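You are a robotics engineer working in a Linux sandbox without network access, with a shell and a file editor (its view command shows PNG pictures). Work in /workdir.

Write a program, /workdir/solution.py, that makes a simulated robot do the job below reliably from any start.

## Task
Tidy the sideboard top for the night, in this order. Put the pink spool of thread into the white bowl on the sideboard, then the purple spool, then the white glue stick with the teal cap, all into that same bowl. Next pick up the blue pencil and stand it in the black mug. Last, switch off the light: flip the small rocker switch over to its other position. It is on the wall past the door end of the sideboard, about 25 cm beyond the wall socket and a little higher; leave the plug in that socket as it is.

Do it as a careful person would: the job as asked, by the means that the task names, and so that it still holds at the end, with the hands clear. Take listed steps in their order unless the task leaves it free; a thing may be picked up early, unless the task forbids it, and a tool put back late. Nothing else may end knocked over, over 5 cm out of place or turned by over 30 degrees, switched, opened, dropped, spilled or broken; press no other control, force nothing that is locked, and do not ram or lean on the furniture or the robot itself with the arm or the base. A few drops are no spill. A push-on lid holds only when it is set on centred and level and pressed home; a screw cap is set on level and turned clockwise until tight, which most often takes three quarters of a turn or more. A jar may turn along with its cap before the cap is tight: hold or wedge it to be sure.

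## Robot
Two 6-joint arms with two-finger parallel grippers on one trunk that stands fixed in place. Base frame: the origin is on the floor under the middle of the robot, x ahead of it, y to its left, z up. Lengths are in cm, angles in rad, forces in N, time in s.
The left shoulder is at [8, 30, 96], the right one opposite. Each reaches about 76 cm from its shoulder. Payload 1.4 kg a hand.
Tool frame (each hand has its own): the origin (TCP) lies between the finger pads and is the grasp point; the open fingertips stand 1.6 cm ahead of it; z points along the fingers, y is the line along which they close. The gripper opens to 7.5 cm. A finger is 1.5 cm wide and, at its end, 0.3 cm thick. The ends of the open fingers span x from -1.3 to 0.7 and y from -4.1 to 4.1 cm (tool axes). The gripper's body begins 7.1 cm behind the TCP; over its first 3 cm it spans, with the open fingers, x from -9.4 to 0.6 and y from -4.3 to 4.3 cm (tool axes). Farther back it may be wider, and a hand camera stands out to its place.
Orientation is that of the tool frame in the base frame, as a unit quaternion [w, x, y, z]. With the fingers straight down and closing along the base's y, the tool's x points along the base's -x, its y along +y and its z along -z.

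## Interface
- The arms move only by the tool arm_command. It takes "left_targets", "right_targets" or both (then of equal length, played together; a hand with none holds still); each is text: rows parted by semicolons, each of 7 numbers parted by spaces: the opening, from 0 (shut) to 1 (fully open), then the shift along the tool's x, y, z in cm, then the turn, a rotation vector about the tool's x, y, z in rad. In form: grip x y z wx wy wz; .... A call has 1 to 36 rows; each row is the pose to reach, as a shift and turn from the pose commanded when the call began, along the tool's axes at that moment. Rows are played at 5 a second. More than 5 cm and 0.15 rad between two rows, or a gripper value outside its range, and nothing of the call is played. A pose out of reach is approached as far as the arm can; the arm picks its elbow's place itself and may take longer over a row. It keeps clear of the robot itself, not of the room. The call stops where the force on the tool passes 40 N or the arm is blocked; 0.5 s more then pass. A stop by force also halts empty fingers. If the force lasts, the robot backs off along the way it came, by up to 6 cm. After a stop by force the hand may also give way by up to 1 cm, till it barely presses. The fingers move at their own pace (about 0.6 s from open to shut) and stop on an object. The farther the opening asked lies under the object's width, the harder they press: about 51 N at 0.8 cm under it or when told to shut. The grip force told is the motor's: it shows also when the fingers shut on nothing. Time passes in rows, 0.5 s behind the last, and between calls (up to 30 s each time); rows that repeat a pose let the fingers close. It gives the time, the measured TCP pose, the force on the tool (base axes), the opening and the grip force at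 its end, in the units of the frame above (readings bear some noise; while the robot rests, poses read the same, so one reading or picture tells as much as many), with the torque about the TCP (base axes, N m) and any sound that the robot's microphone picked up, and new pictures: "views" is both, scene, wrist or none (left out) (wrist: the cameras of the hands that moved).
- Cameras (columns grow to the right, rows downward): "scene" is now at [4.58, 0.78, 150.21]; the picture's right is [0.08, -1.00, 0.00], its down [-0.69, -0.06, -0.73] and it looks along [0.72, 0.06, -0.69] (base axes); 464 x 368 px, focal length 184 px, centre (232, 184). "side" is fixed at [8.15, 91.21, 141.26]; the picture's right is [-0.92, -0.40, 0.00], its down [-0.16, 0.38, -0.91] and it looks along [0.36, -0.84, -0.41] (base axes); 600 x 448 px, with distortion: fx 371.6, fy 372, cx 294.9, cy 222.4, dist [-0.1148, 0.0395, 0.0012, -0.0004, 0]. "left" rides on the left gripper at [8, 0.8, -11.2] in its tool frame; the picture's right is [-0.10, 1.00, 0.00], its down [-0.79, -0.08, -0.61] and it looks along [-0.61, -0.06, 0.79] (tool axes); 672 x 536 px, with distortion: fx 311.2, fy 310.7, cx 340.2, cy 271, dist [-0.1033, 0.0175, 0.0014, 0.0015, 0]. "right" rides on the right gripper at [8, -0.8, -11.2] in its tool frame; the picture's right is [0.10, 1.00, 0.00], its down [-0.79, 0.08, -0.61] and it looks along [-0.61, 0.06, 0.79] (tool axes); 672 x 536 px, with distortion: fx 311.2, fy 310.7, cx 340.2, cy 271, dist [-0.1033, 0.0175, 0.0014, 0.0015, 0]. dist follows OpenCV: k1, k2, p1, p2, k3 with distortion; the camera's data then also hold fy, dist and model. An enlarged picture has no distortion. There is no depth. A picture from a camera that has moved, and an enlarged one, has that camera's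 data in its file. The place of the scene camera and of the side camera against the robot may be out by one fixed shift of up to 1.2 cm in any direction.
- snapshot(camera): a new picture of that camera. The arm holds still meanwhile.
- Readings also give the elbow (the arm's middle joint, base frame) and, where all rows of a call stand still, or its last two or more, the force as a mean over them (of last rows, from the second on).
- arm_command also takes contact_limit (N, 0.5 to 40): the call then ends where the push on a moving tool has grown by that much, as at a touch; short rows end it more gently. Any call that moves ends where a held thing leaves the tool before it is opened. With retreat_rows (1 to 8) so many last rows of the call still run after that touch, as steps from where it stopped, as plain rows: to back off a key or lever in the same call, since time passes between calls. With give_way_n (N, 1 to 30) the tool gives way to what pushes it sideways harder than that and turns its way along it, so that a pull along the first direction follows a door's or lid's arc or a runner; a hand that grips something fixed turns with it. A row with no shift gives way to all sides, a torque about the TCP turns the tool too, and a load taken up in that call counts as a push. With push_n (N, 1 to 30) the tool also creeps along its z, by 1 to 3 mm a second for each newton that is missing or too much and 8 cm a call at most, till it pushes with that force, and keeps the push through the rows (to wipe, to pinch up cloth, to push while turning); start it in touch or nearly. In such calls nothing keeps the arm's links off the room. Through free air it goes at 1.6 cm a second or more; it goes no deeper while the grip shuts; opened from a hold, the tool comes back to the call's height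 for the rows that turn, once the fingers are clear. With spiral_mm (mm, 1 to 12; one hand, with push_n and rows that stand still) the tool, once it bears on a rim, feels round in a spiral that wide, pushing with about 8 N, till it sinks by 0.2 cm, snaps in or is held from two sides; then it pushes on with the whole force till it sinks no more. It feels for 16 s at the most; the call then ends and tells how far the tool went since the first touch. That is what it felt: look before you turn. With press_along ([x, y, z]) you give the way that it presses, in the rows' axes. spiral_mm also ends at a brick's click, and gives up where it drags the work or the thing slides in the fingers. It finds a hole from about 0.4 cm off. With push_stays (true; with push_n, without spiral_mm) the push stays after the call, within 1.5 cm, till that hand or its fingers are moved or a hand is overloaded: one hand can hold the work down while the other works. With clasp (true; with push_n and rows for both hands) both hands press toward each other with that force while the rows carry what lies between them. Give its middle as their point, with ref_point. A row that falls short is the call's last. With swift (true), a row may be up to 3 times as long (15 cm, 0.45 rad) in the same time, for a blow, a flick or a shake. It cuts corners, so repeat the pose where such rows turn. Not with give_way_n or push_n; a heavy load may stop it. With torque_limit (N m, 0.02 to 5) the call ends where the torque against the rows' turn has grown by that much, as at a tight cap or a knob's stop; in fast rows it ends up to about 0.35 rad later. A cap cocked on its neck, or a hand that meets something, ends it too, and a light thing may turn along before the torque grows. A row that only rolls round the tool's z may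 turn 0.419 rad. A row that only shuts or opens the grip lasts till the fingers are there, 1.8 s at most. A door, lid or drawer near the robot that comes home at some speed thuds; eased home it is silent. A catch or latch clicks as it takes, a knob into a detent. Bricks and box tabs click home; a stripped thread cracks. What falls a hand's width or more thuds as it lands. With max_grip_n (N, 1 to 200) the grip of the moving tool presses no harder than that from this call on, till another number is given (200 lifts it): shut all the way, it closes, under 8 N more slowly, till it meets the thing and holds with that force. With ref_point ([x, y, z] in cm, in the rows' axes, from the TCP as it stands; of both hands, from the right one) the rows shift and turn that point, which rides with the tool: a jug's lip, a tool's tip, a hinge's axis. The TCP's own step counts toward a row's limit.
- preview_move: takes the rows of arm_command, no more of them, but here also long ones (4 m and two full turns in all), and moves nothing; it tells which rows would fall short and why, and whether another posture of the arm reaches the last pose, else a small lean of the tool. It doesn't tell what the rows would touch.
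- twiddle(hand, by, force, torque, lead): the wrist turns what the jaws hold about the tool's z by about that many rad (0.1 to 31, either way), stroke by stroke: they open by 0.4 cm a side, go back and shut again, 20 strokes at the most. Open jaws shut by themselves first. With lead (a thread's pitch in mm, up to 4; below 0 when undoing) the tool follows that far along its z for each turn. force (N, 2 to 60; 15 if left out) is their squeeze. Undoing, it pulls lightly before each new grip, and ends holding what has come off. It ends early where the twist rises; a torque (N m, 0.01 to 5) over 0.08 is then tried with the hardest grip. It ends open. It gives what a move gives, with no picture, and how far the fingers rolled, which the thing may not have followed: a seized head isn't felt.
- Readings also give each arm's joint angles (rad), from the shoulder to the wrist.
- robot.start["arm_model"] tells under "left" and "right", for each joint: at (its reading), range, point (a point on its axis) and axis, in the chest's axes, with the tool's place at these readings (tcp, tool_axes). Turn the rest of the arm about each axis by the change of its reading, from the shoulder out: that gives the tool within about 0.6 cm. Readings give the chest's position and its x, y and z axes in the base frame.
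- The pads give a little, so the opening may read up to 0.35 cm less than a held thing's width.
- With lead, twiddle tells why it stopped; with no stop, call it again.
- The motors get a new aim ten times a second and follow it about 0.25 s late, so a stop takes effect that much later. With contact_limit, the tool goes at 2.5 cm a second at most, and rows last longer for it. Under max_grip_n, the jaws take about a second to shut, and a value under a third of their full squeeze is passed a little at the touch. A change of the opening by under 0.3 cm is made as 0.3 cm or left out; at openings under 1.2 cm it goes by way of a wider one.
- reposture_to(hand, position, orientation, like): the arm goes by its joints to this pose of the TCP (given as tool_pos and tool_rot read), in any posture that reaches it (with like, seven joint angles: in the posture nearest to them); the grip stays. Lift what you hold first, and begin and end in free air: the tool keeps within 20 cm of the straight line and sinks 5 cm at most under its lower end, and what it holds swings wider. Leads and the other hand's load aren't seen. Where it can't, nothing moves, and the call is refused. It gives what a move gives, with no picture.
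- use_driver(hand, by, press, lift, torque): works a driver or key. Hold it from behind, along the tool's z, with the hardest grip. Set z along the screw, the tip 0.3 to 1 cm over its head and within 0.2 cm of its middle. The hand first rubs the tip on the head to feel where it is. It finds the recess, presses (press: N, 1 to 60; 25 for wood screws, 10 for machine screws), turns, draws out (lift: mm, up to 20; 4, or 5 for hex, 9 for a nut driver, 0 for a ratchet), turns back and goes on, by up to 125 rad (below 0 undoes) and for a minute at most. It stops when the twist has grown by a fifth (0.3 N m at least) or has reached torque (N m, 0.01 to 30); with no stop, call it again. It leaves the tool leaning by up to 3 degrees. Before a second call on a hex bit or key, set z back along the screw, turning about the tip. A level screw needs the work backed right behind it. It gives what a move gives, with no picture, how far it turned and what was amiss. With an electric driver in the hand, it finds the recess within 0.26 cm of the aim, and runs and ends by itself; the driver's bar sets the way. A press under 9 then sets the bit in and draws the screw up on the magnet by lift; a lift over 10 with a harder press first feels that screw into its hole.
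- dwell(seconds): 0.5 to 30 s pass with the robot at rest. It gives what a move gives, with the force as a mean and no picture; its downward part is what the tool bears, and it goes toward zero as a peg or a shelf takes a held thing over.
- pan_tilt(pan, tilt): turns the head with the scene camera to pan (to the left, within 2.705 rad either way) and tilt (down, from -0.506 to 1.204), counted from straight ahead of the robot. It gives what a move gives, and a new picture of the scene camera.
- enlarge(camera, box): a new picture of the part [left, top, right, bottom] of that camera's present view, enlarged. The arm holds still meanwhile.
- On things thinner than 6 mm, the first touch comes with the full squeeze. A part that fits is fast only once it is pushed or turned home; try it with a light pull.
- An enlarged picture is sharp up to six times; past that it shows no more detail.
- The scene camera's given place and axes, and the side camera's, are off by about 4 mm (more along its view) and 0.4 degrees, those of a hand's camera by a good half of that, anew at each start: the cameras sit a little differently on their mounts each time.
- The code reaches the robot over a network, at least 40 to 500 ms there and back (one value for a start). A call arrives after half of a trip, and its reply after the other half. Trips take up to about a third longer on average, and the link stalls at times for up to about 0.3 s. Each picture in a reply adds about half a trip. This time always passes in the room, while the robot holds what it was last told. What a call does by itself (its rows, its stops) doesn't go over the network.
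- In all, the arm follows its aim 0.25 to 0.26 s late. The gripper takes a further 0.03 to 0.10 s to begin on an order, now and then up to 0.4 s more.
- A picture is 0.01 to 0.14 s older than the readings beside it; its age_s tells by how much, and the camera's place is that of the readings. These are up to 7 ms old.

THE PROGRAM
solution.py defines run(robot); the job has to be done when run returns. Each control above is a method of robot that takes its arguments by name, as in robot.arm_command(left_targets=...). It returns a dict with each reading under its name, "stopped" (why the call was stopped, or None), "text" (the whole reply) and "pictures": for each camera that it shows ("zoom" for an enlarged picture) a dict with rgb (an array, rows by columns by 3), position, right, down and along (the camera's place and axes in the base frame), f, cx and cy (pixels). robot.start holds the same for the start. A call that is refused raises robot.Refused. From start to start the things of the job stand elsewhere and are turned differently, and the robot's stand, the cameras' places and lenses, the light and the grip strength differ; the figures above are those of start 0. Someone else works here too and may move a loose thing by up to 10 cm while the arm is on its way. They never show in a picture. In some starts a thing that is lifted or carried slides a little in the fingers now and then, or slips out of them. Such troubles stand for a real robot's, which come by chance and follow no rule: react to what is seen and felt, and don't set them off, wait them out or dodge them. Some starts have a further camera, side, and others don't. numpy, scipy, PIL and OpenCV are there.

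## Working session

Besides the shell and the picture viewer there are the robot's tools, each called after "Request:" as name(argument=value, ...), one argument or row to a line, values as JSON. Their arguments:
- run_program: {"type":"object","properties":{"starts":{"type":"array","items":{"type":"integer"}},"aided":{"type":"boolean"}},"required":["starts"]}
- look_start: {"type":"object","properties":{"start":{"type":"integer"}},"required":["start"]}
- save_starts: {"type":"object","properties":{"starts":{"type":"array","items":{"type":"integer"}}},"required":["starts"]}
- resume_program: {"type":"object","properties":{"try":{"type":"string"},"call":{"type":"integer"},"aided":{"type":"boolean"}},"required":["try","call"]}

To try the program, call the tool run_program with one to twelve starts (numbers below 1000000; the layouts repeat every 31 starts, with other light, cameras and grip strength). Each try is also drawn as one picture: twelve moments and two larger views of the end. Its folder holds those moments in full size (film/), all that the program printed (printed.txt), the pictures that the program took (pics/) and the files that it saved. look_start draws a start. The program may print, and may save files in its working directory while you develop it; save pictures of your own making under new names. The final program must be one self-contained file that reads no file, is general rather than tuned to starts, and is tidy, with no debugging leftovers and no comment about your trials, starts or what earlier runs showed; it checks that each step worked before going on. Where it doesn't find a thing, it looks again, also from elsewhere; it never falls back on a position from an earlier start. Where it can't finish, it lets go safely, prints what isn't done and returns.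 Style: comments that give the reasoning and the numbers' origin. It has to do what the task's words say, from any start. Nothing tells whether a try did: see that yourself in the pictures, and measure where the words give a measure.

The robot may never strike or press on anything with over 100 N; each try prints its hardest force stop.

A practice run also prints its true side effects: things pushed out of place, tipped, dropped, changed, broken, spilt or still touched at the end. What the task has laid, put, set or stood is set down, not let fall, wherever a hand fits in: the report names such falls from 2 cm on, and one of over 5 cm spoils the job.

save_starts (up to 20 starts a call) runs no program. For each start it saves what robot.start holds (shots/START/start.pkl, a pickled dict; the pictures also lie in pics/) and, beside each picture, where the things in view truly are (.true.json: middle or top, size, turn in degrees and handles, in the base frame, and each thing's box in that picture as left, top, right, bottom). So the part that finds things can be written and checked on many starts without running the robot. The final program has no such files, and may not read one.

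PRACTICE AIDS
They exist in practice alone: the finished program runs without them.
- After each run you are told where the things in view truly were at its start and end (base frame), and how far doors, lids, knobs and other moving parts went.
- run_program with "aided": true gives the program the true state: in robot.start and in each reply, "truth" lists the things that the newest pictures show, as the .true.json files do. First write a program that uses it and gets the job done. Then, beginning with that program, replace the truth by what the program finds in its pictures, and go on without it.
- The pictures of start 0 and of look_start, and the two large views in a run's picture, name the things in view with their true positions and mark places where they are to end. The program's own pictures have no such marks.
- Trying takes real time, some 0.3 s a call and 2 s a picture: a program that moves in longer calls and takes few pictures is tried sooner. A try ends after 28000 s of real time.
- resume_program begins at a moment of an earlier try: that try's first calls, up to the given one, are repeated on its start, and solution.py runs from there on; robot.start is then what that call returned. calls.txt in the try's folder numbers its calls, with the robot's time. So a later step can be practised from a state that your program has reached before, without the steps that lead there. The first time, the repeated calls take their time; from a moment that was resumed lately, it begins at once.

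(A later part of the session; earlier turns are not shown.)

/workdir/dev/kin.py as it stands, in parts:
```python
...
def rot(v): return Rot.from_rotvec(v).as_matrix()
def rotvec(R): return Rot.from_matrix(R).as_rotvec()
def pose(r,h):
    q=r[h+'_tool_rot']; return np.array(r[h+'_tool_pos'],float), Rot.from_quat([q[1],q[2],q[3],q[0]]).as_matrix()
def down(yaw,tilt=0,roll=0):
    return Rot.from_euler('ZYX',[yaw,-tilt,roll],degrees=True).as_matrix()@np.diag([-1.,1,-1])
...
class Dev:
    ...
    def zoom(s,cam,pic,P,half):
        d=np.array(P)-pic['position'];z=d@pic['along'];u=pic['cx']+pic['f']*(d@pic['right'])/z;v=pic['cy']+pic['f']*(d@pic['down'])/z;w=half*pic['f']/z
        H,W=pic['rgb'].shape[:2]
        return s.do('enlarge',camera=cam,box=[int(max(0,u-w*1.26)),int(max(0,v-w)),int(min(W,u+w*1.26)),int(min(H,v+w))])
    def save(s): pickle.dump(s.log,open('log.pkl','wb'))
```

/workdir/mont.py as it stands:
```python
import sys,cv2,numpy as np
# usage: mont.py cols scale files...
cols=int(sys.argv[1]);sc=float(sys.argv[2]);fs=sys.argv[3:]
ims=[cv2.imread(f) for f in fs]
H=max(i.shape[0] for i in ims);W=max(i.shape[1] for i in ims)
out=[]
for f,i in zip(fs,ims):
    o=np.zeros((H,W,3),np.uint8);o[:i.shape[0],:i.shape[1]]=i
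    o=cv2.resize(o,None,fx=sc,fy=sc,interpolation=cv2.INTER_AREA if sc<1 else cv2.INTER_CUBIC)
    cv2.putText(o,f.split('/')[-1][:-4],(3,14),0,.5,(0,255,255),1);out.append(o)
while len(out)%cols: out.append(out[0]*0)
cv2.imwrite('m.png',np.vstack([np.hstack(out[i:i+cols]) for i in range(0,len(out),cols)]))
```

View /workdir/m.png

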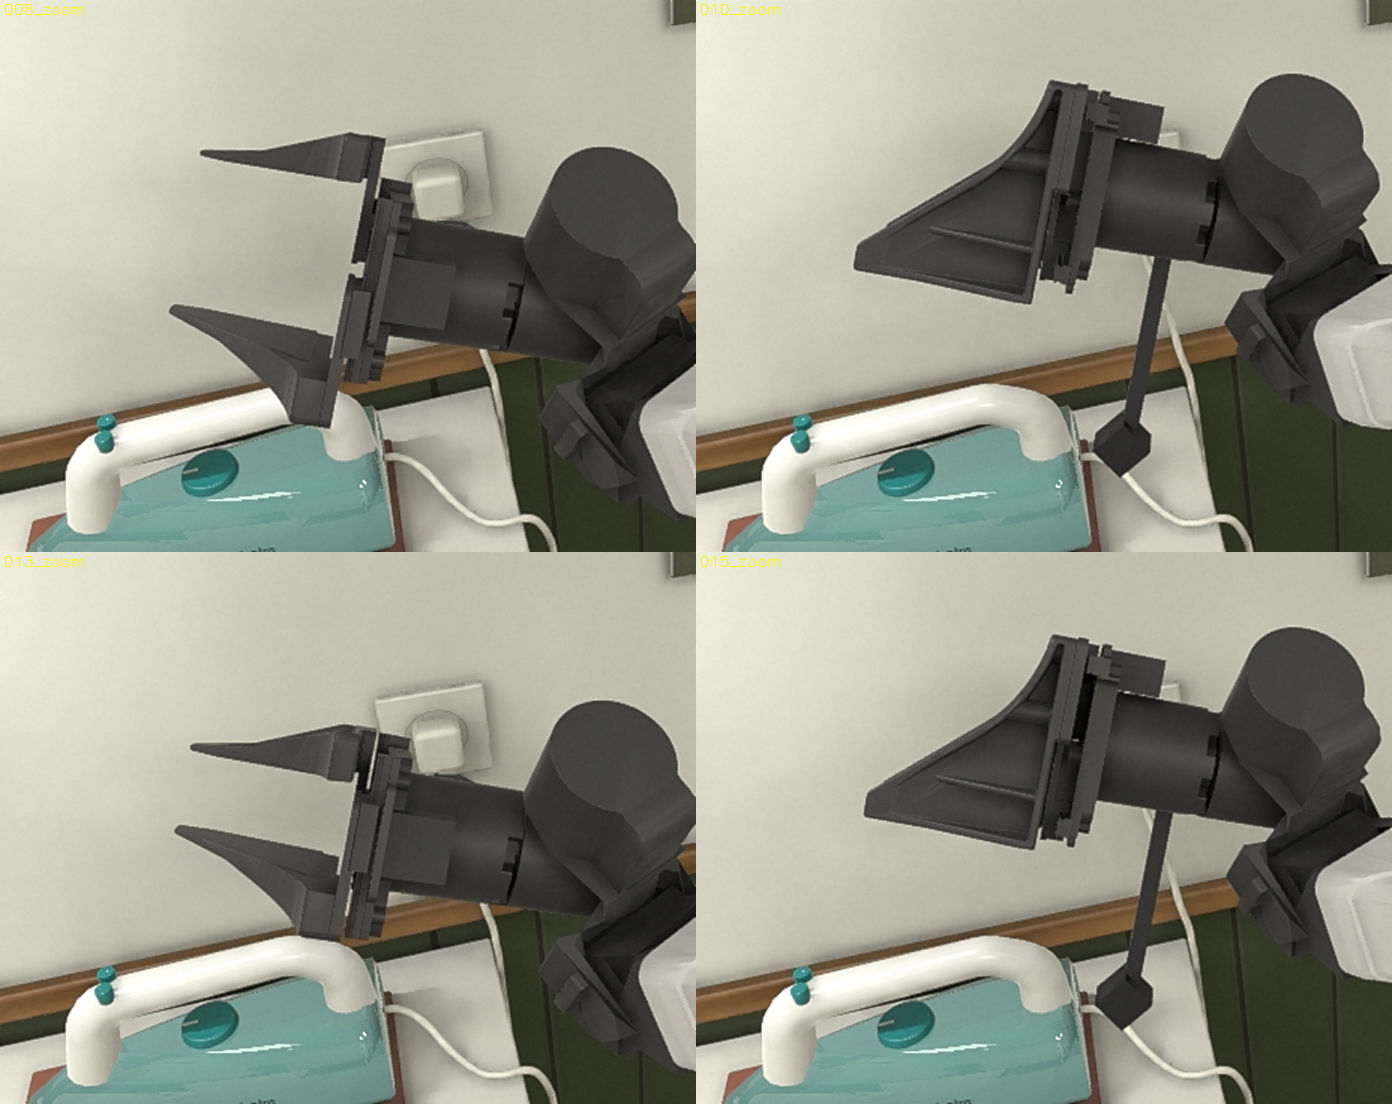

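```bash
cd /workdir; cat > dev/vis.py <<'E'
import numpy as np, cv2, pickle
from kin import *
class Cam:
    def __init__(s,p):
        s.rgb=p['rgb'];s.pos=np.array(p['position'],float)
        s.R=Rot.from_matrix(np.c_[p['right'],p['down'],p['along']]).as_matrix()
        s.K=np.array([[p['f'],0,p['cx']],[0,p.get('fy',p['f']),p['cy']],[0,0,1.]])
        s.dist=np.array(p.get('dist',np.zeros(5)),float)
    def project(s,P):
        c=(np.reshape(P,(-1,3))-s.pos)@s.R
        return cv2.projectPoints(c,np.zeros(3),np.zeros(3),s.K,s.dist)[0].reshape(np.shape(P)[:-1]+(2,))-.5
    def rays(s,uv):
        x=cv2.undistortPointsIter(np.reshape(uv,(-1,1,2)).astype(float)+.5,s.K,s.dist,None,None,(1,20,0))[:,0]
        d=np.c_[x,np.ones(len(x))]@s.R.T
        return d/np.linalg.norm(d,axis=1)[:,None]
    def hit(s,uv,z):
        d=s.rays(uv);return s.pos+d*((z-s.pos[2])/d[:,2])[:,None]
def segs(cam,hand=True):
    g=cv2.cvtColor(cam.rgb,cv2.COLOR_RGB2GRAY)
    g=(255*(g/255.)**.6).astype(np.uint8)
    L=cv2.createLineSegmentDetector(cv2.LSD_REFINE_STD,scale=.8,quant=1.0).detect(g)[0][:,0]
    ln=np.hypot(L[:,0]-L[:,2],L[:,1]-L[:,3]);k=ln>22
    if hand:
        m=np.zeros(g.shape,np.uint8);cv2.fillPoly(m,[np.array([[262,218],[425,212],[480,260],[575,375],[510,470],[460,536],[210,536],[160,470],[100,375],[200,260]])],1)
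        mid=((L[:,:2]+L[:,2:])/2).astype(int);k&=m[np.clip(mid[:,1],0,535),np.clip(mid[:,0],0,671)]==0
    return L[k],ln[k]
def fitrot(cam,hand=True,draw=None):
    L,ln=segs(cam,hand);a=cam.rays(L[:,:2]);b=cam.rays(L[:,2:]);n=np.cross(a,b);n/=np.linalg.norm(n,axis=1)[:,None]
    g=np.radians(np.arange(-9,9.1,1.0));W=np.stack(np.meshgrid(g,g,g),-1).reshape(-1,3)
    r=np.abs(np.einsum('gij,nj->gni',rot(W),n)).min(2)
    sig=np.hypot(.6/ln,.008)
    w=W[np.argmax((ln*np.exp(-.5*(r/sig)**2)).sum(1))];E=rot(w)
    sig=np.hypot(.3/ln,.002)
    for it in range(12):
        m=n@E.T;k=np.abs(m).argmin(1);r=m[np.arange(len(m)),k];Jm=np.cross(m,np.eye(3)[k])
        wt=1/sig**2/(1+(r/sig/(3 if it<5 else 1.5))**2)**2
        H=(Jm.T*wt)@Jm+np.eye(3)/.1**2
        E=rot(-np.linalg.solve(H,(Jm.T*wt)@r))@E
    inl=np.abs(r)<2*sig
    if draw is not None:
        for l,kk,i in zip(L,k,inl): cv2.line(draw,tuple(l[:2].astype(int)),tuple(l[2:].astype(int)),[(0,0,255),(0,255,0),(255,0,0)][kk] if i else (0,255,255),2 if i else 1)
    return E,np.degrees(np.sqrt(np.diag(np.linalg.inv(H)))),[int(ln[inl&(k==i)].sum()) for i in range(3)]
E
cat > dev/t1.py <<'E'
from vis import *
import sys
np.set_printoptions(precision=2,suppress=True,linewidth=160)
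log=pickle.load(open(sys.argv[1]+'/log.pkl','rb'));ims=[]
for r in log:
    for c,p in r.get('pictures',{}).items():
        if c in('left','right','scene'):
            cam=Cam(p);im=cam.rgb[...,::-1].copy();E,sd,cnt=fitrot(cam,c!='scene',im)
            if c=='scene':print(c,np.degrees(rotvec(E)),sd);continue
            t,R=pose(r,c);print(c,t,np.array(r[c+'_joint angles'])[J],'base',np.degrees(rotvec(E)),'tool',R.T@np.degrees(rotvec(E)),sd,cnt)
            cam.R=E@cam.R;cam.pos=t+E@(cam.pos-t)
            for P in [[53.6,-.1,84.3],[41.4,-.7,84.3],[33.9,.4,89.7]]:
                if (P-cam.pos)@cam.R[:,2]>3: cv2.drawMarker(im,tuple(cam.project(np.array(P)).astype(int)),(255,0,255),0,15,2)
            ims.append(cv2.resize(im,None,fx=.7,fy=.7,interpolation=cv2.INTER_AREA))
ims=ims[-12:]
cv2.imwrite('m.png',np.vstack([np.hstack(ims[i:i+4]) for i in range(0,12,4)]))
E
python3 dev/t1.py runs/004_start0
```

```text
scene [ 0.5   0.54 -0.01] [0.14 0.14 0.1 ]
right [ 39.63 -29.95  88.43] [ 0.01  0.47  1.63  1.05  1.58 -0.  ] base [ 0.36 -2.15  6.81] tool [-0.31 -2.21 -6.8 ] [0.09 0.09 0.07] [902, 1483, 1941]
left [39.76 30.26 88.54] [-0.01  0.46  1.63  1.04  1.58 -0.01] base [1.65 0.99 1.62] tool [-1.66  1.   -1.61] [0.09 0.15 0.09] [332, 2294, 352]
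scene [0.59 0.31 0.11] [0.1  0.11 0.09]
right [ 49.53   5.63 119.39] [ 0.49  0.35  1.73 -0.98  0.74 -0.5 ] base [-0.79 -8.33 -2.09] tool [ 0.3  -0.92 -8.57] [0.11 0.08 0.07] [1065, 1866, 780]
right [ 48.72   5.7  120.14] [ 0.41  0.52  1.47 -0.93  0.66  1.11] base [-0.5  -8.64 -2.05] tool [-1.19 -0.39 -8.81] [0.52 0.18 0.14] [345, 568, 259]
right [ 49.38   5.72 119.26] [ 0.49  0.35  1.74 -0.98  0.73 -0.5 ] base [-0.97 -8.3  -1.99] tool [ 0.05 -0.78 -8.55] [0.11 0.08 0.07] [1043, 1893, 681]
right [ 48.74   5.61 120.03] [ 0.41  0.52  1.47 -0.93  0.66  1.12] base [ 0.45 -8.84 -2.27] tool [-1.67 -1.29 -8.89] [0.38 0.18 0.12] [334, 814, 215]
right [34.63 -0.32 99.28] [0.78 0.59 0.99 1.43 1.7  0.77] base [-0.22 -1.59  6.52] tool [-0.96 -1.58 -6.46] [0.08 0.1  0.07] [328, 2561, 1761]
right [34.96 -0.21 99.12] [0.8  0.61 0.97 1.39 1.58 0.02] base [ 0.09 -2.27  6.25] tool [ 0.39 -1.73 -6.41] [0.06 0.08 0.08] [680, 1784, 2335]
right [35.19 -0.05 99.19] [ 0.82  0.61  0.95  1.44  1.46 -0.73] base [ 0.85 -2.74  6.44] tool [ 1.54 -0.93 -6.82] [0.09 0.15 0.1 ] [509, 1391, 457]
right [ 35.15   0.05 104.56] [0.85 0.49 0.94 1.42 1.89 0.8 ] base [-1.8  -1.18  6.13] tool [-0.9  -1.22 -6.32] [0.07 0.1  0.08] [451, 1902, 2170]
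right [ 30.15 -10.08  99.88] [0.69 0.17 1.55 1.26 1.61 0.16] base [-0.04 -2.32  6.65] tool [ 0.09 -2.06 -6.73] [0.06 0.08 0.06] [575, 2361, 3042]
right [35.05  0.03 99.37] [0.78 0.61 0.95 1.45 1.69 0.77] base [-0.21 -1.57  6.44] tool [-0.93 -1.5  -6.39] [0.09 0.1  0.07] [465, 2139, 1703]
right [ 44.95 -10.01  90.54] [ 0.49  0.68  1.2   1.11  1.48 -0.55] base [ 0.   -2.94  6.67] tool [ 1.3  -1.53 -7.01] [0.06 0.08 0.09] [1505, 874, 2176]
right [44.98 -9.86 85.65] [ 0.46  0.59  1.54  0.73  1.39 -0.56] base [-0.69 -3.76  6.54] tool [ 1.26 -1.29 -7.36] [0.06 0.07 0.1 ] [1591, 601, 2123]
right [ 60.07 -29.68 115.79] [ 0.01  0.16  1.54  0.07  1.56 -0.01] base [-6.79 -1.55  1.65] tool [-0.25 -1.48 -6.99] [0.08 0.11 0.15] [122, 819, 1990]
right [ 67.75 -29.62 116.68] [ 0.01  0.44  1.23 -0.    1.57 -0.  ] base [-7.08 -1.72  0.73] tool [-0.03 -1.66 -7.13] [0.12 0.13 0.13] [146, 508, 969]
```

View /workdir/m.png

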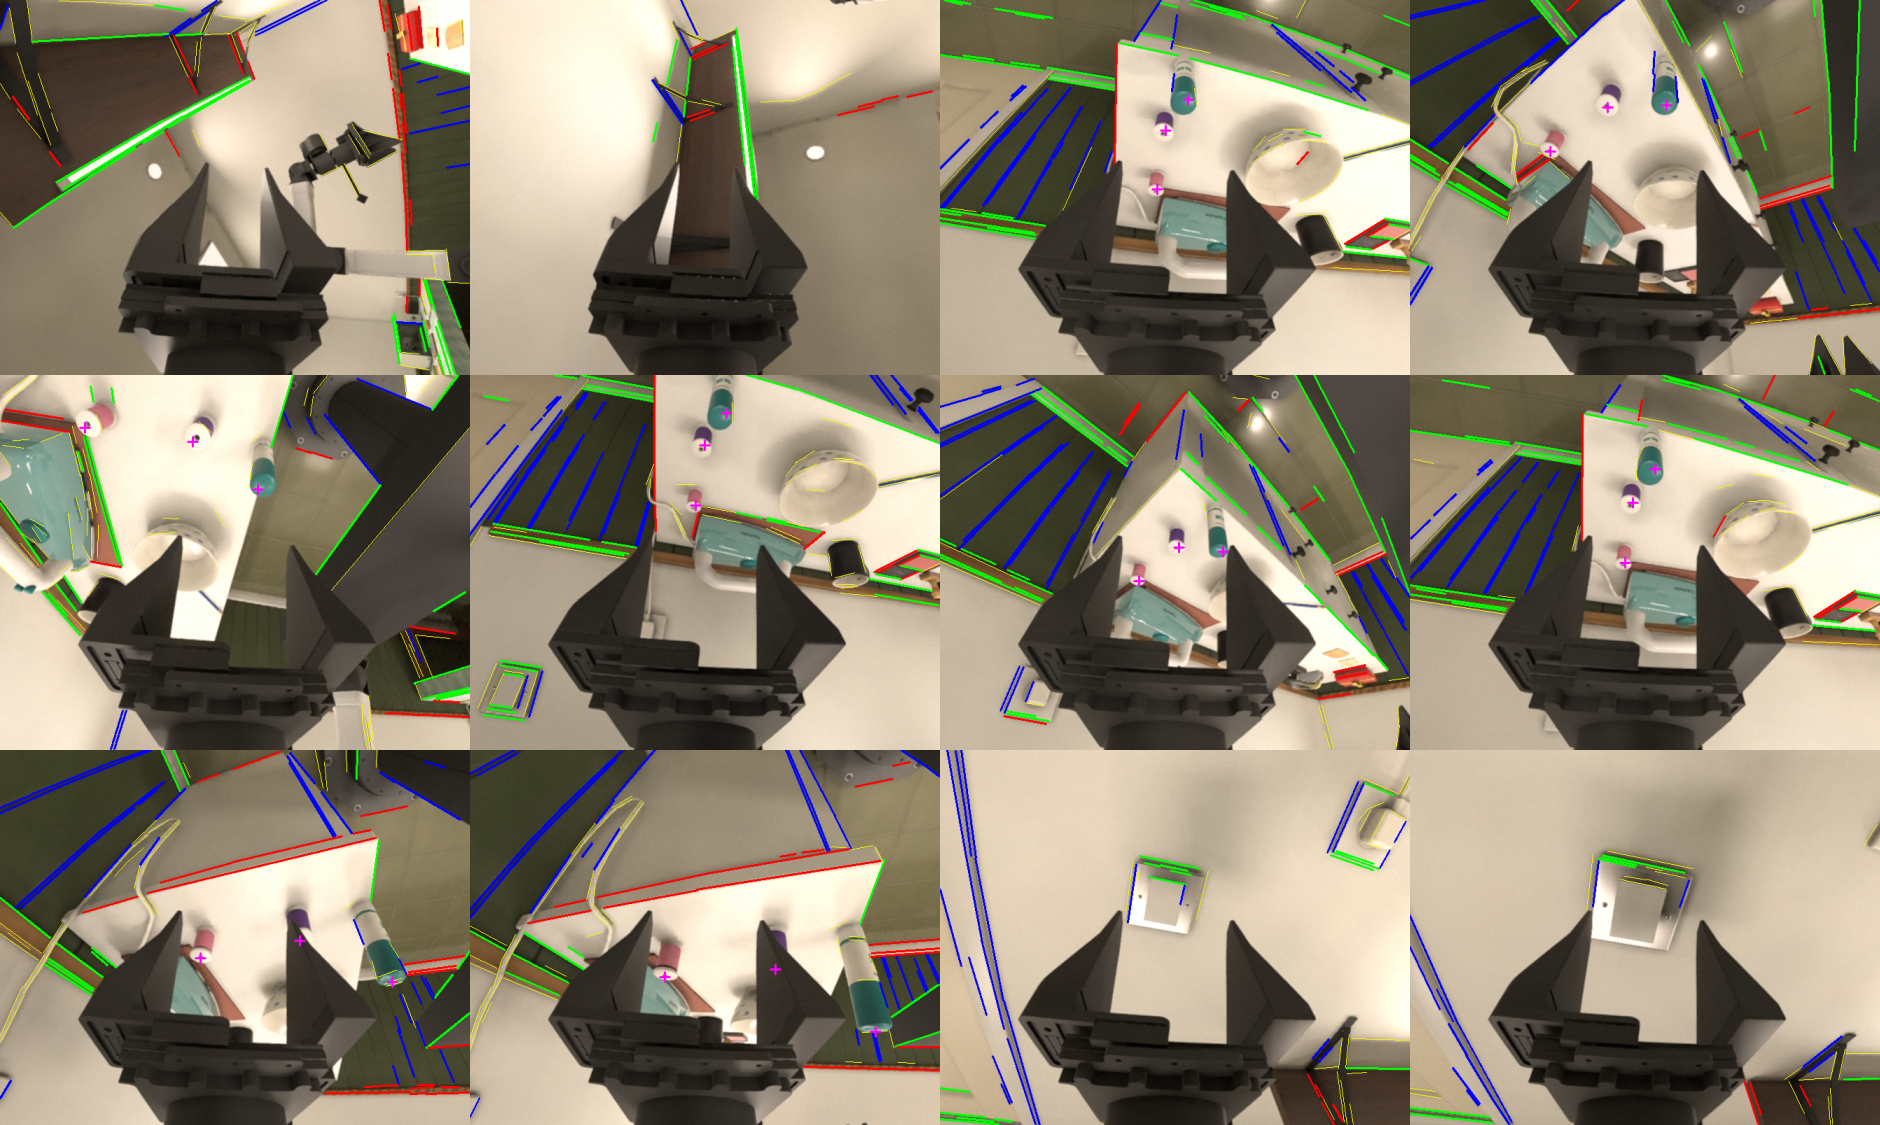

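```bash
cd /workdir; cat > solution.py <<'E'
import sys; sys.path.insert(0,'/workdir/dev')
from vis import *
def run(robot):
    D=Dev(robot)
    def look(h,p,R,targets):
        r=D.go(h,p,R,views='wrist')
        if r is None: return
        cam=Cam(r['pictures'][h]);E,sd,cnt=fitrot(cam);t,Rr=pose(r,h)
        cam.R=E@cam.R;cam.pos=t+E@(cam.pos-t)
        for P,half in targets:
            u,v=cam.project(np.array(P,float));w=half*311/np.linalg.norm(P-cam.pos)*1.15
            z=D.do('enlarge',camera=h,box=[int(max(0,u-w*1.25)),int(max(0,v-w)),int(min(672,u+w*1.25)),int(min(536,v+w))]);z['E']=E;z['hand']=h
        return E,Rr
    D.go('left',[39.7,30,99],down(0),views='none')
    look('left',[42,35,99],down(0,10),[([38.1,35.9,80.4],10)])
    look('left',[57,40,100],down(10,45),[([61.5,39.2,86],7)])
    look('left',[46,19,99],down(-15,15),[([43.3,19.5,83],8)])
    look('left',[36,22,92],down(-20,40),[([43.3,19.5,83],8)])
    D.go('left',[39.7,30,102],down(0,20),views='none')
    D.go('left',[25,55,105],down(40,20),views='none')
    D.go('right',[39.7,-30,99],down(0),views='none')
    look('right',[36,-8,93],down(70,35),[([41.4,-.7,82.1],3),([33.9,.4,84.8],6)])
    look('right',[49,-8,88],down(60,40),[([53.6,-.1,82.1],3)])
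    D.go('right',[45,-25,100],down(10,40),views='none')
    pic=D.do('pan_tilt',pan=-0.3,tilt=0.6)['pictures']['scene']
    D.zoom('scene',pic,[73.4,-30,119.3],8)
    E,Rr=look('right',[60,-30,120],down(0,75),[([73.4,-30,119.3],7)])
    Et=Rr.T@E@Rr
    R=down(0,100)@Et.T
    D.go('right',[66,-30,117.6],R,g=0,views='wrist')
    r=D.go('right',[69,-30,117.6],R,views='wrist')
    r=D.go('right',[73.5,-30,117.6],R,step=.3,views='wrist',contact_limit=8);print(r['text'])
    r=D.go('right',[66,-30,117.6],R,views='wrist');print(r['text'][-300:])
    look('right',[60,-30,120],down(0,75),[([73.4,-30,119.3],7)])
    D.go('right',[45,-35,100],down(0,40),views='both')
    D.zoom('scene',pic,[73.4,-30,119.3],8)
    D.save()
E
```

```text
(no output)
```

Request:
run_program(
  starts=[0],
)

```text
start 0: the program ran to its end; ended at 47 s after 30 calls; force stops 0; side effects: none; picture: runs/005_start0/film.png
truly, at the start (base frame, cm): thread spool middle [53.6, -0.1, 82.1], turned 79.0 degrees; finished blue flower bowl middle [43.3, 19.5, 83.0], turned 2.0 degrees; thread spool middle [41.4, -0.7, 82.1], turned 61.0 degrees; glue stick middle [33.9, 0.4, 84.8], turned -77.0 degrees; pencil middle [38.1, 35.9, 80.4], turned -53.0 degrees; mug middle [61.7, 41.0, 84.7], turned 82.0 degrees; light switch rocker middle [73.4, -30.0, 119.3], turned to 7.0 degrees (shut -7.0, open 7.0); iron heat dial middle [63.8, 14.5, 88.5], turned to 0.0 degrees (shut 0.0, open 270.0); iron middle [63.8, 16.0, 88.2], turned -90.0 degrees; silicone iron rest middle [63.8, 16.0, 80.3], turned -90.0 degrees; iron cord middle [65.8, -7.7, 73.8]; gift card middle [42.8, 67.0, 80.2], its own corners [[39.5, 73.6, 80.0], [38.6, 60.9, 80.0], [46.1, 60.4, 80.0], [47.0, 73.1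, 80.0]], 100% lying open; ink pad middle [62.8, 64.0, 80.8], turned -90.0 degrees; top sideboard drawer middle [47.2, 62.0, 63.0], slid to 0.0 (shut 0.0, open 30.8); iron plug middle [73.8, -6.0, 104.0], turned -90.0 degrees
truly, at the end (base frame, cm): thread spool middle [53.6, -0.1, 82.1], turned 79.0 degrees; finished blue flower bowl middle [43.3, 19.5, 83.0], turned 2.0 degrees; thread spool middle [41.4, -0.7, 82.1], turned 61.0 degrees; glue stick middle [33.9, 0.4, 84.8], turned -77.0 degrees; pencil middle [38.1, 35.9, 80.4], turned -53.0 degrees; mug middle [61.7, 41.0, 84.7], turned 82.0 degrees; light switch rocker middle [73.4, -30.0, 119.3], turned to 7.0 degrees (shut -7.0, open 7.0); gift card middle [42.8, 67.0, 80.2], its own corners [[39.5, 73.6, 80.0], [38.6, 60.9, 80.0], [46.1, 60.4, 80.0], [47.0, 73.1, 80.0]], 100% lying open; iron plug middle [73.8, -6.0, 104.0], turned -90.0 degrees; iron cord middle [65.8, -7.7, 73.8]; ink pad middle [62.8, 64.0, 80.8], turned -90.0 degrees
truly, parts that move: light switch rocker turns from -7 (shut) to 7 (open) degrees: 7 at the start, 7 to 7 on the way, 7 at the end; iron heat dial turns from 0 (shut) to 270 (open) degrees: 0 at the start, 0 to 0 on the way, 0 at the end; top sideboard drawer slides from 0 (shut) to 308 (open) mm: 0 at the start, 0 to 0 on the way, 0 at the end
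59  0.36 -0.58] [2.8, 0.5, 0.8] None 21.9
right [49. -8. 88.] err [-0.33  0.07  0.09] [-0.62  0.05  0.12] [-3.9, -1.7, -0.7] None 24.7
right [ 45. -25. 100.] err [ 0.36  0.21 -0.21] [-0.28 -0.21  0.88] [2.2, 0.7, 0.7] None 27.8
right [ 60. -30. 120.] err [-0.33  0.19 -0.06] [-0.12  0.21  0.34] [-7.5, 1.0, -6.1] None 32.4
right [ 66.  -30.  117.6] err [-0.09  0.01  0.91] [-0.35 -0.9   0.07] [-1.0, 0.5, -0.2] None 34.8
right [ 69.  -30.  117.6] err [-0.27 -0.08  0.25] [-0.44 -0.16  0.03] [-6.0, 0.0, -2.5] None 36.0
["stopped in row 16 (right hand): the force on the tool changed by as much as was asked; the commanded pose now lies on the row's line, as far along as the tool got"]
right [ 73.5 -30.  117.6] err [-1.05  0.06  0.68] [-0.36 -0.17  0.11] [1.8, -0.4, 1.9] stopped in row 16 (right hand): the force on the tool changed by as much as was asked; the commanded pose now lies on the row's line, as far along as the tool got 40.0
t: 40.0
left_tool_pos: [25.12, 55.07, 104.35]
left_tool_rot: [0.156, -0.338, 0.926, 0.058]
left_wrist_force: [0.4, -0.9, -0.2]
left_torque: [-0.02, -0.02, -0.02]
left_opening: 7.5
left_finger_force: 0.2
left_joint angles: [-0.929, 0.054, 0.0, 1.511, 1.25, 1.497, -0.216]
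left_elbow: [8.0, 32.68, 122.37]
right_tool_pos: [72.45, -29.94, 118.28]
right_tool_rot: [0.757, 0.035, 0.651, 0.045]
right_wrist_force: [1.8, -0.4, 1.9]
right_torque: [-0.03, 0.09, 0.0]
right_opening: 0.0
right_finger_force: 39.0
right_joint angles: [-0.01, 0.597, 0.0, 1.169, -0.347, 1.555, 0.115]
right_elbow: [22.79, -30.2, 117.78]
right joints allow a turn about the tool's z of: [1.92, -2.094]
chest position: [0.0, -0.02, 96.0]
chest axes: [[1.0, 0.0, 0.0001], [0.0, 1.0, 0.0], [-0.0001, 0.0, 1.0]]
head pan, tilt: [-0.298, 0.602]
stopped in row 16 (right hand): the force on the tool changed by as much as was asked; the commanded pose now lies on the row's line, as far along as the tool got
right [ 66.  -30.  117.6] err [ 0.37  0.09 -0.59] [-0.21  0.32  0.15] [6.2, -0.4, 1.1] None 41.7
ght_joint angles: [-0.012, 0.344, 0.0, 1.581, -0.497, 1.552, 0.119]
right_elbow: [16.93, -30.09, 120.81]
right joints allow a turn about the tool's z of: [1.92, -2.094]
chest position: [0.01, -0.02, 96.0]
chest axes: [[1.0, 0.0, 0.0], [0.0, 1.0, 0.0], [0.0, 0.0, 1.0]]
head pan, tilt: [-0.298, 0.602]
right [ 60. -30. 120.] err [ 0.47 -0.2  -0.96] [ 0.3   0.11 -0.2 ] [2.2, -0.5, -0.9] None 43.5
right [ 45. -35. 100.] err [ 0.54  0.14 -0.4 ] [-0.03 -0.39 -0.25] [4.0, -0.4, 1.5] None 46.7
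```

```bash
cd /workdir/runs/005_start0/pics; ls *.png | tr '\n' ' '; python3 /workdir/mont.py 4 0.72 $(ls *zoom.png) $(ls *right.png | tail -3 | head -1); mv m.png /workdir
```

```text
000_left.png 000_right.png 000_scene.png 000_side.png 002_left.png 003_zoom.png 004_left.png 006_zoom.png 007_left.png 008_zoom.png 009_left.png 011_zoom.png 016_right.png 017_zoom.png 019_zoom.png 020_right.png 021_zoom.png 024_scene.png 025_zoom.png 026_right.png 027_zoom.png 028_right.png 030_right.png 031_right.png 033_right.png 034_right.png 035_zoom.png 036_right.png 036_scene.png 037_zoom.png 
```

View /workdir/m.png

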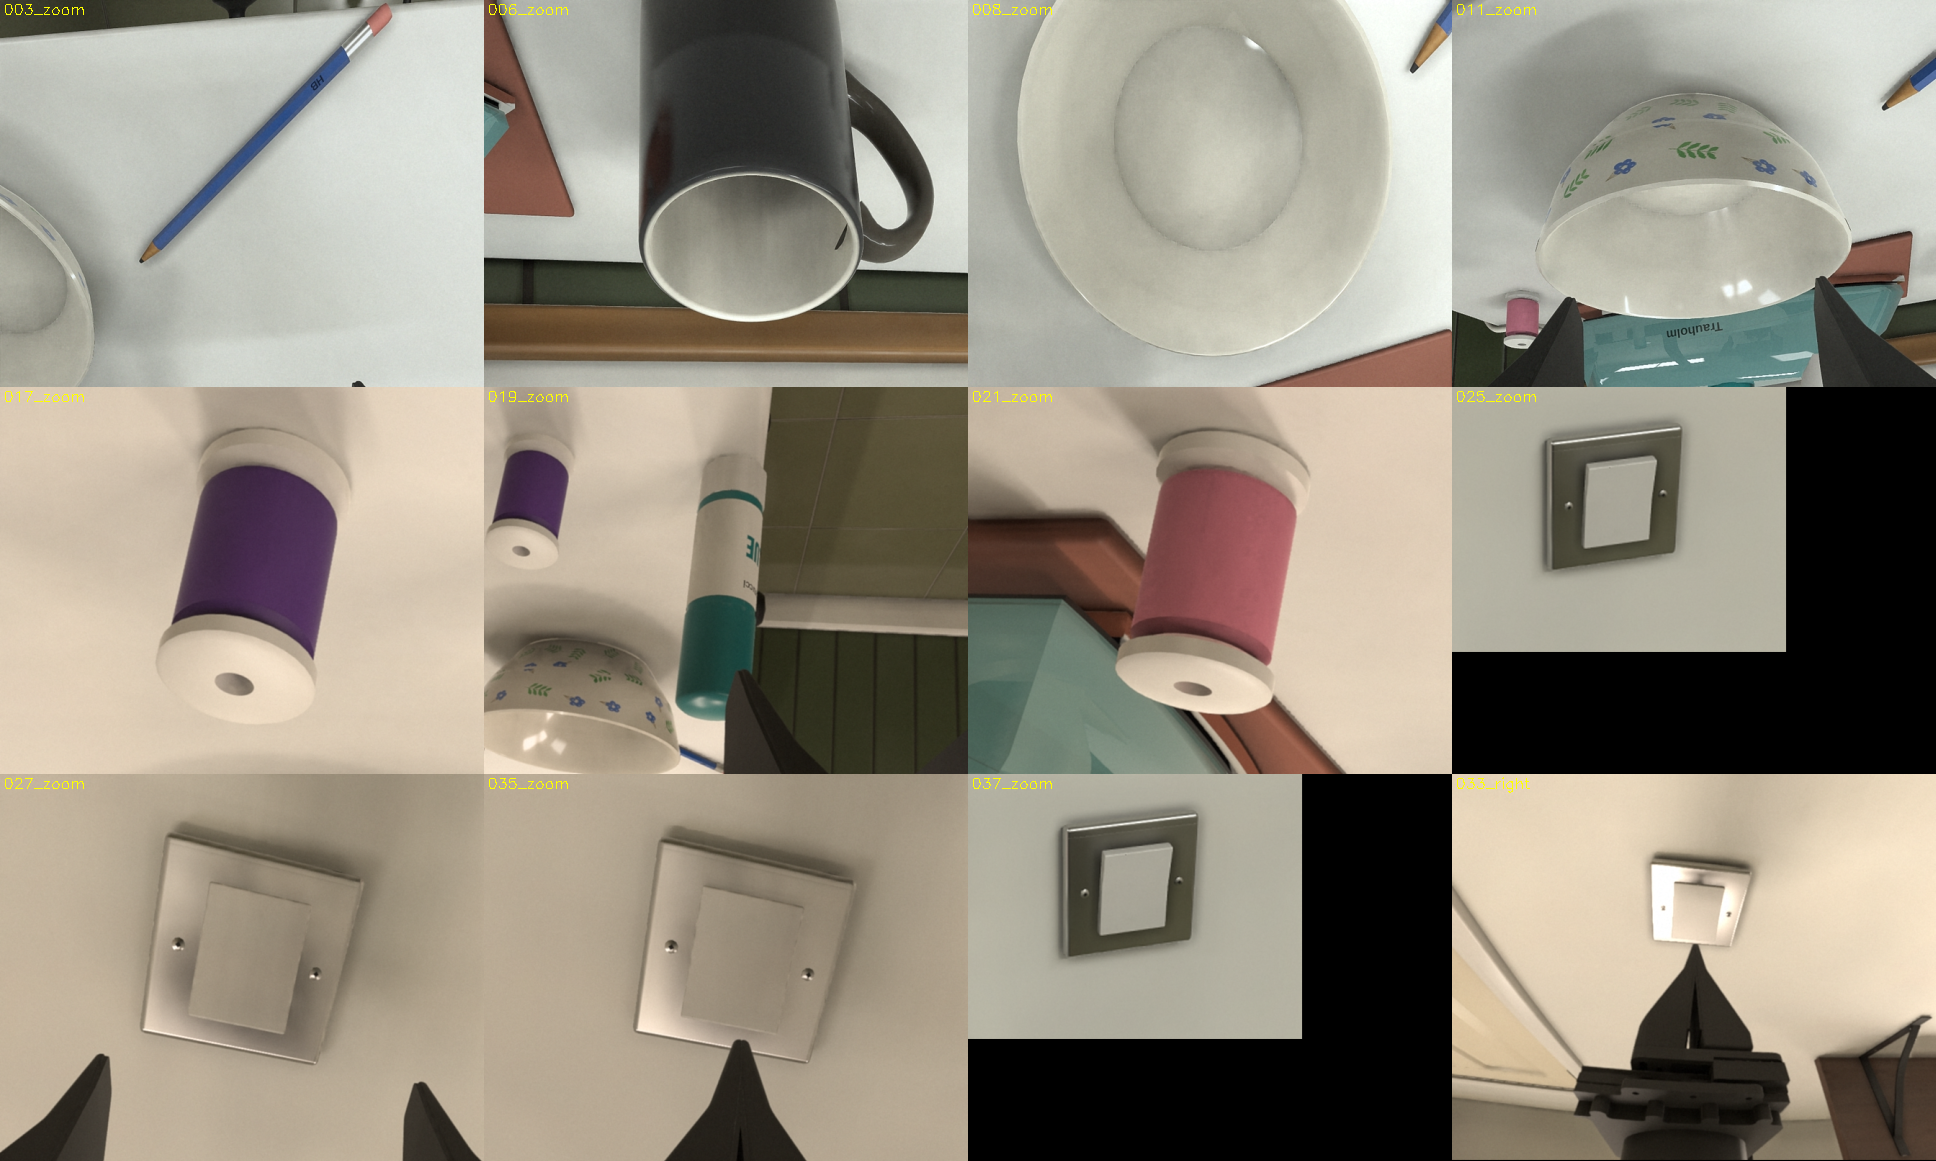

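```bash
cd /workdir; cat > dev/t2.py <<'E'
from vis import *
from scipy.optimize import least_squares
np.set_printoptions(precision=2,suppress=True,linewidth=160)
log=pickle.load(open('runs/005_start0/log.pkl','rb'))
K={h:Kin(log[0],h) for h in('left','right')}
print('fk err',max(np.linalg.norm(K[h].fk(np.array(r[h+'_joint angles'])[J])[0]-r[h+'_tool_pos']) for r in log if 'left_tool_pos' in r for h in K))
Z=[];last=None
for r in log:
    if 'left_tool_pos' in r:last=r
    if 'zoom' in r.get('pictures',{}):
        c=Cam(r['pictures']['zoom'])
        if 'E' in r:
            t,_=pose(last,r['hand']);c.R=r['E']@c.R;c.pos=t+r['E']@(c.pos-t)
        Z.append(c)
print(log[-1].keys())
def side(c,P,w,h,k):
    # resample on the upright plane through P that faces the camera
    d=np.array(P)-c.pos;d[2]=0;d/=np.linalg.norm(d);e=np.cross(d,[0,0,1])
    return e,d
def circ(C,r,z): a=np.linspace(0,2*np.pi,90);return np.c_[C[0]+r*np.cos(a),C[1]+r*np.sin(a),0*a+C[2]+z]
def draw(c,C,prof):
    im=c.rgb[...,::-1].copy()
    for r,z in prof:
        for p in c.project(circ(C,r,z)): cv2.circle(im,(int(p[0]*16),int(p[1]*16)),14,(0,0,255),-1,cv2.LINE_AA,4)
    return im
def fit(c,C0,obs):
    # obs: (u,v,r,z) points that lie on circle r,z
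    def res(C):
        return [ (np.linalg.norm(c.hit(np.array([u,v]),C[2]+z)[0][:2]-C[:2])-r) for u,v,r,z in obs]+[.01*(C[2]-C0[2])]
    s=least_squares(res,np.array(C0,float));print('shift',s.x-C0,np.round(s.fun,2));return s.x
s=1/.72
o=lambda u,v,col,row:((u-484*col)*s,(v-387*row)*s)
C=fit(Z[4],[41.4,-.7,80],[(*o(156,660,0,1),1.4,4.3),(*o(316,695,0,1),1.4,4.3),(*o(250,723,0,1),1.4,4.3),(*o(225,628,0,1),1.4,4.3),(*o(255,428,0,1),1.4,0),(*o(198,462,0,1),1.4,0)])
ims=[draw(Z[4],C,[(1.4,0),(1.4,.35),(1.2,.35),(1.4,3.95),(1.4,4.3)])]
ims.append(draw(Z[5],C+[-7.5,1.1,0],[(1.2,0),(1.2,1.5),(1.25,5.9),(1.25,9.5)]))
C=fit(Z[2],[43.3,19.5,80],[(*o(1018,135,2,0),7.1,6.1),(*o(1390,155,2,0),7.1,6.1),(*o(1210,355,2,0),7.1,6.1),(*o(1055,0,2,0),7.1,6.1),(*o(1337,0,2,0),7.1,6.1)])
ims.append(draw(Z[2],C,[(7.1,6.1),(4.3,.9)]))
C=fit(Z[3],[43.3,19.5,80],[(*o(1537,257,3,0),7.1,6.1),(*o(1851,240,3,0),7.1,6.1),(*o(1700,179,3,0),7.1,6.1),(*o(1700,318,3,0),7.1,6.1)])
ims.append(draw(Z[3],C,[(7.1,6.1),(6.2,3.2),(5.2,1.3),(3.5,0)]))
C=fit(Z[1],[61.45,39.15,80],[(*o(643,245,1,0),3.8,9.5),(*o(861,245,1,0),3.8,9.5),(*o(752,172,1,0),3.8,9.5),(*o(752,321,1,0),3.8,9.5)])
ims.append(draw(Z[1],C,[(3.8,9.5),(3.9,4.5)]))
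ims.append(ims[0]*0)
ims=[cv2.resize(i,(640,510),interpolation=cv2.INTER_AREA) for i in ims]
cv2.imwrite('m.png',np.vstack([np.hstack(ims[:3]),np.hstack(ims[3:])]))
P=Z[0].hit(np.array([o(140,263,0,0),o(159,244,0,0),o(346,54,0,0),o(372,27,0,0),o(388,7,0,0)]),80.4);print('pencil',P,np.linalg.norm(P-P[0],axis=1))
for c,pts in [(Z[8],[o(167,836,0,2),o(364,880,0,2),o(318,1064,0,2),o(141,1030,0,2),o(209,882,0,2),o(310,904,0,2),o(285,1034,0,2),o(189,1015,0,2)]),(Z[7],[o(1549,438,3,1),o(1683,425,3,1),o(1675,551,3,1),o(1551,571,3,1),o(1587,465,3,1),o(1656,459,3,1),o(1649,540,3,1),o(1585,549,3,1)])]:
    d=c.rays(np.array(pts));x=np.array([74.]*4+[73.2]*4);print(c.pos+d*((x-c.pos[0])/d[:,0])[:,None])
E
python3 dev/t2.py
```

```text
fk err 0.10585577472933094
dict_keys(['stopped', 'text', '9.69 times; it has an f, cx and cy of its own', 'pictures'])
shift [ 0.1   0.43 -0.65] [ 0.01  0.07  0.03  0.09 -0.06  0.07 -0.01]
shift [-0.11 -0.32 -0.09] [-0.02  0.03 -0.    0.04 -0.04 -0.  ]
shift [-0.29 -0.16  0.4 ] [-0.07 -0.07  0.09  0.04  0.  ]
shift [-0.28  0.57  0.54] [ 0.03  0.03 -0.04 -0.03  0.01]
pencil [[43.43 28.86 80.4 ]
 [42.37 30.29 80.4 ]
 [34.32 41.04 80.4 ]
 [33.45 42.17 80.4 ]
 [32.84 42.81 80.4 ]] [ 0.    1.79 15.22 16.64 17.52]
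[[ 74.   -34.1  114.66]
 [ 74.   -25.97 114.54]
 [ 74.   -25.9  122.6 ]
 [ 74.   -34.09 122.61]
 [ 73.2  -32.18 115.93]
 [ 73.2  -28.05 115.88]
 [ 73.2  -27.84 121.32]
 [ 73.2  -32.1  121.32]]
[[ 74.   -25.29 124.99]
 [ 74.   -33.77 124.88]
 [ 74.   -33.82 116.6 ]
 [ 74.   -25.49 116.38]
 [ 73.2  -27.41 123.39]
 [ 73.2  -31.8  123.26]
 [ 73.2  -31.65 118.  ]
 [ 73.2  -27.42 117.97]]
```

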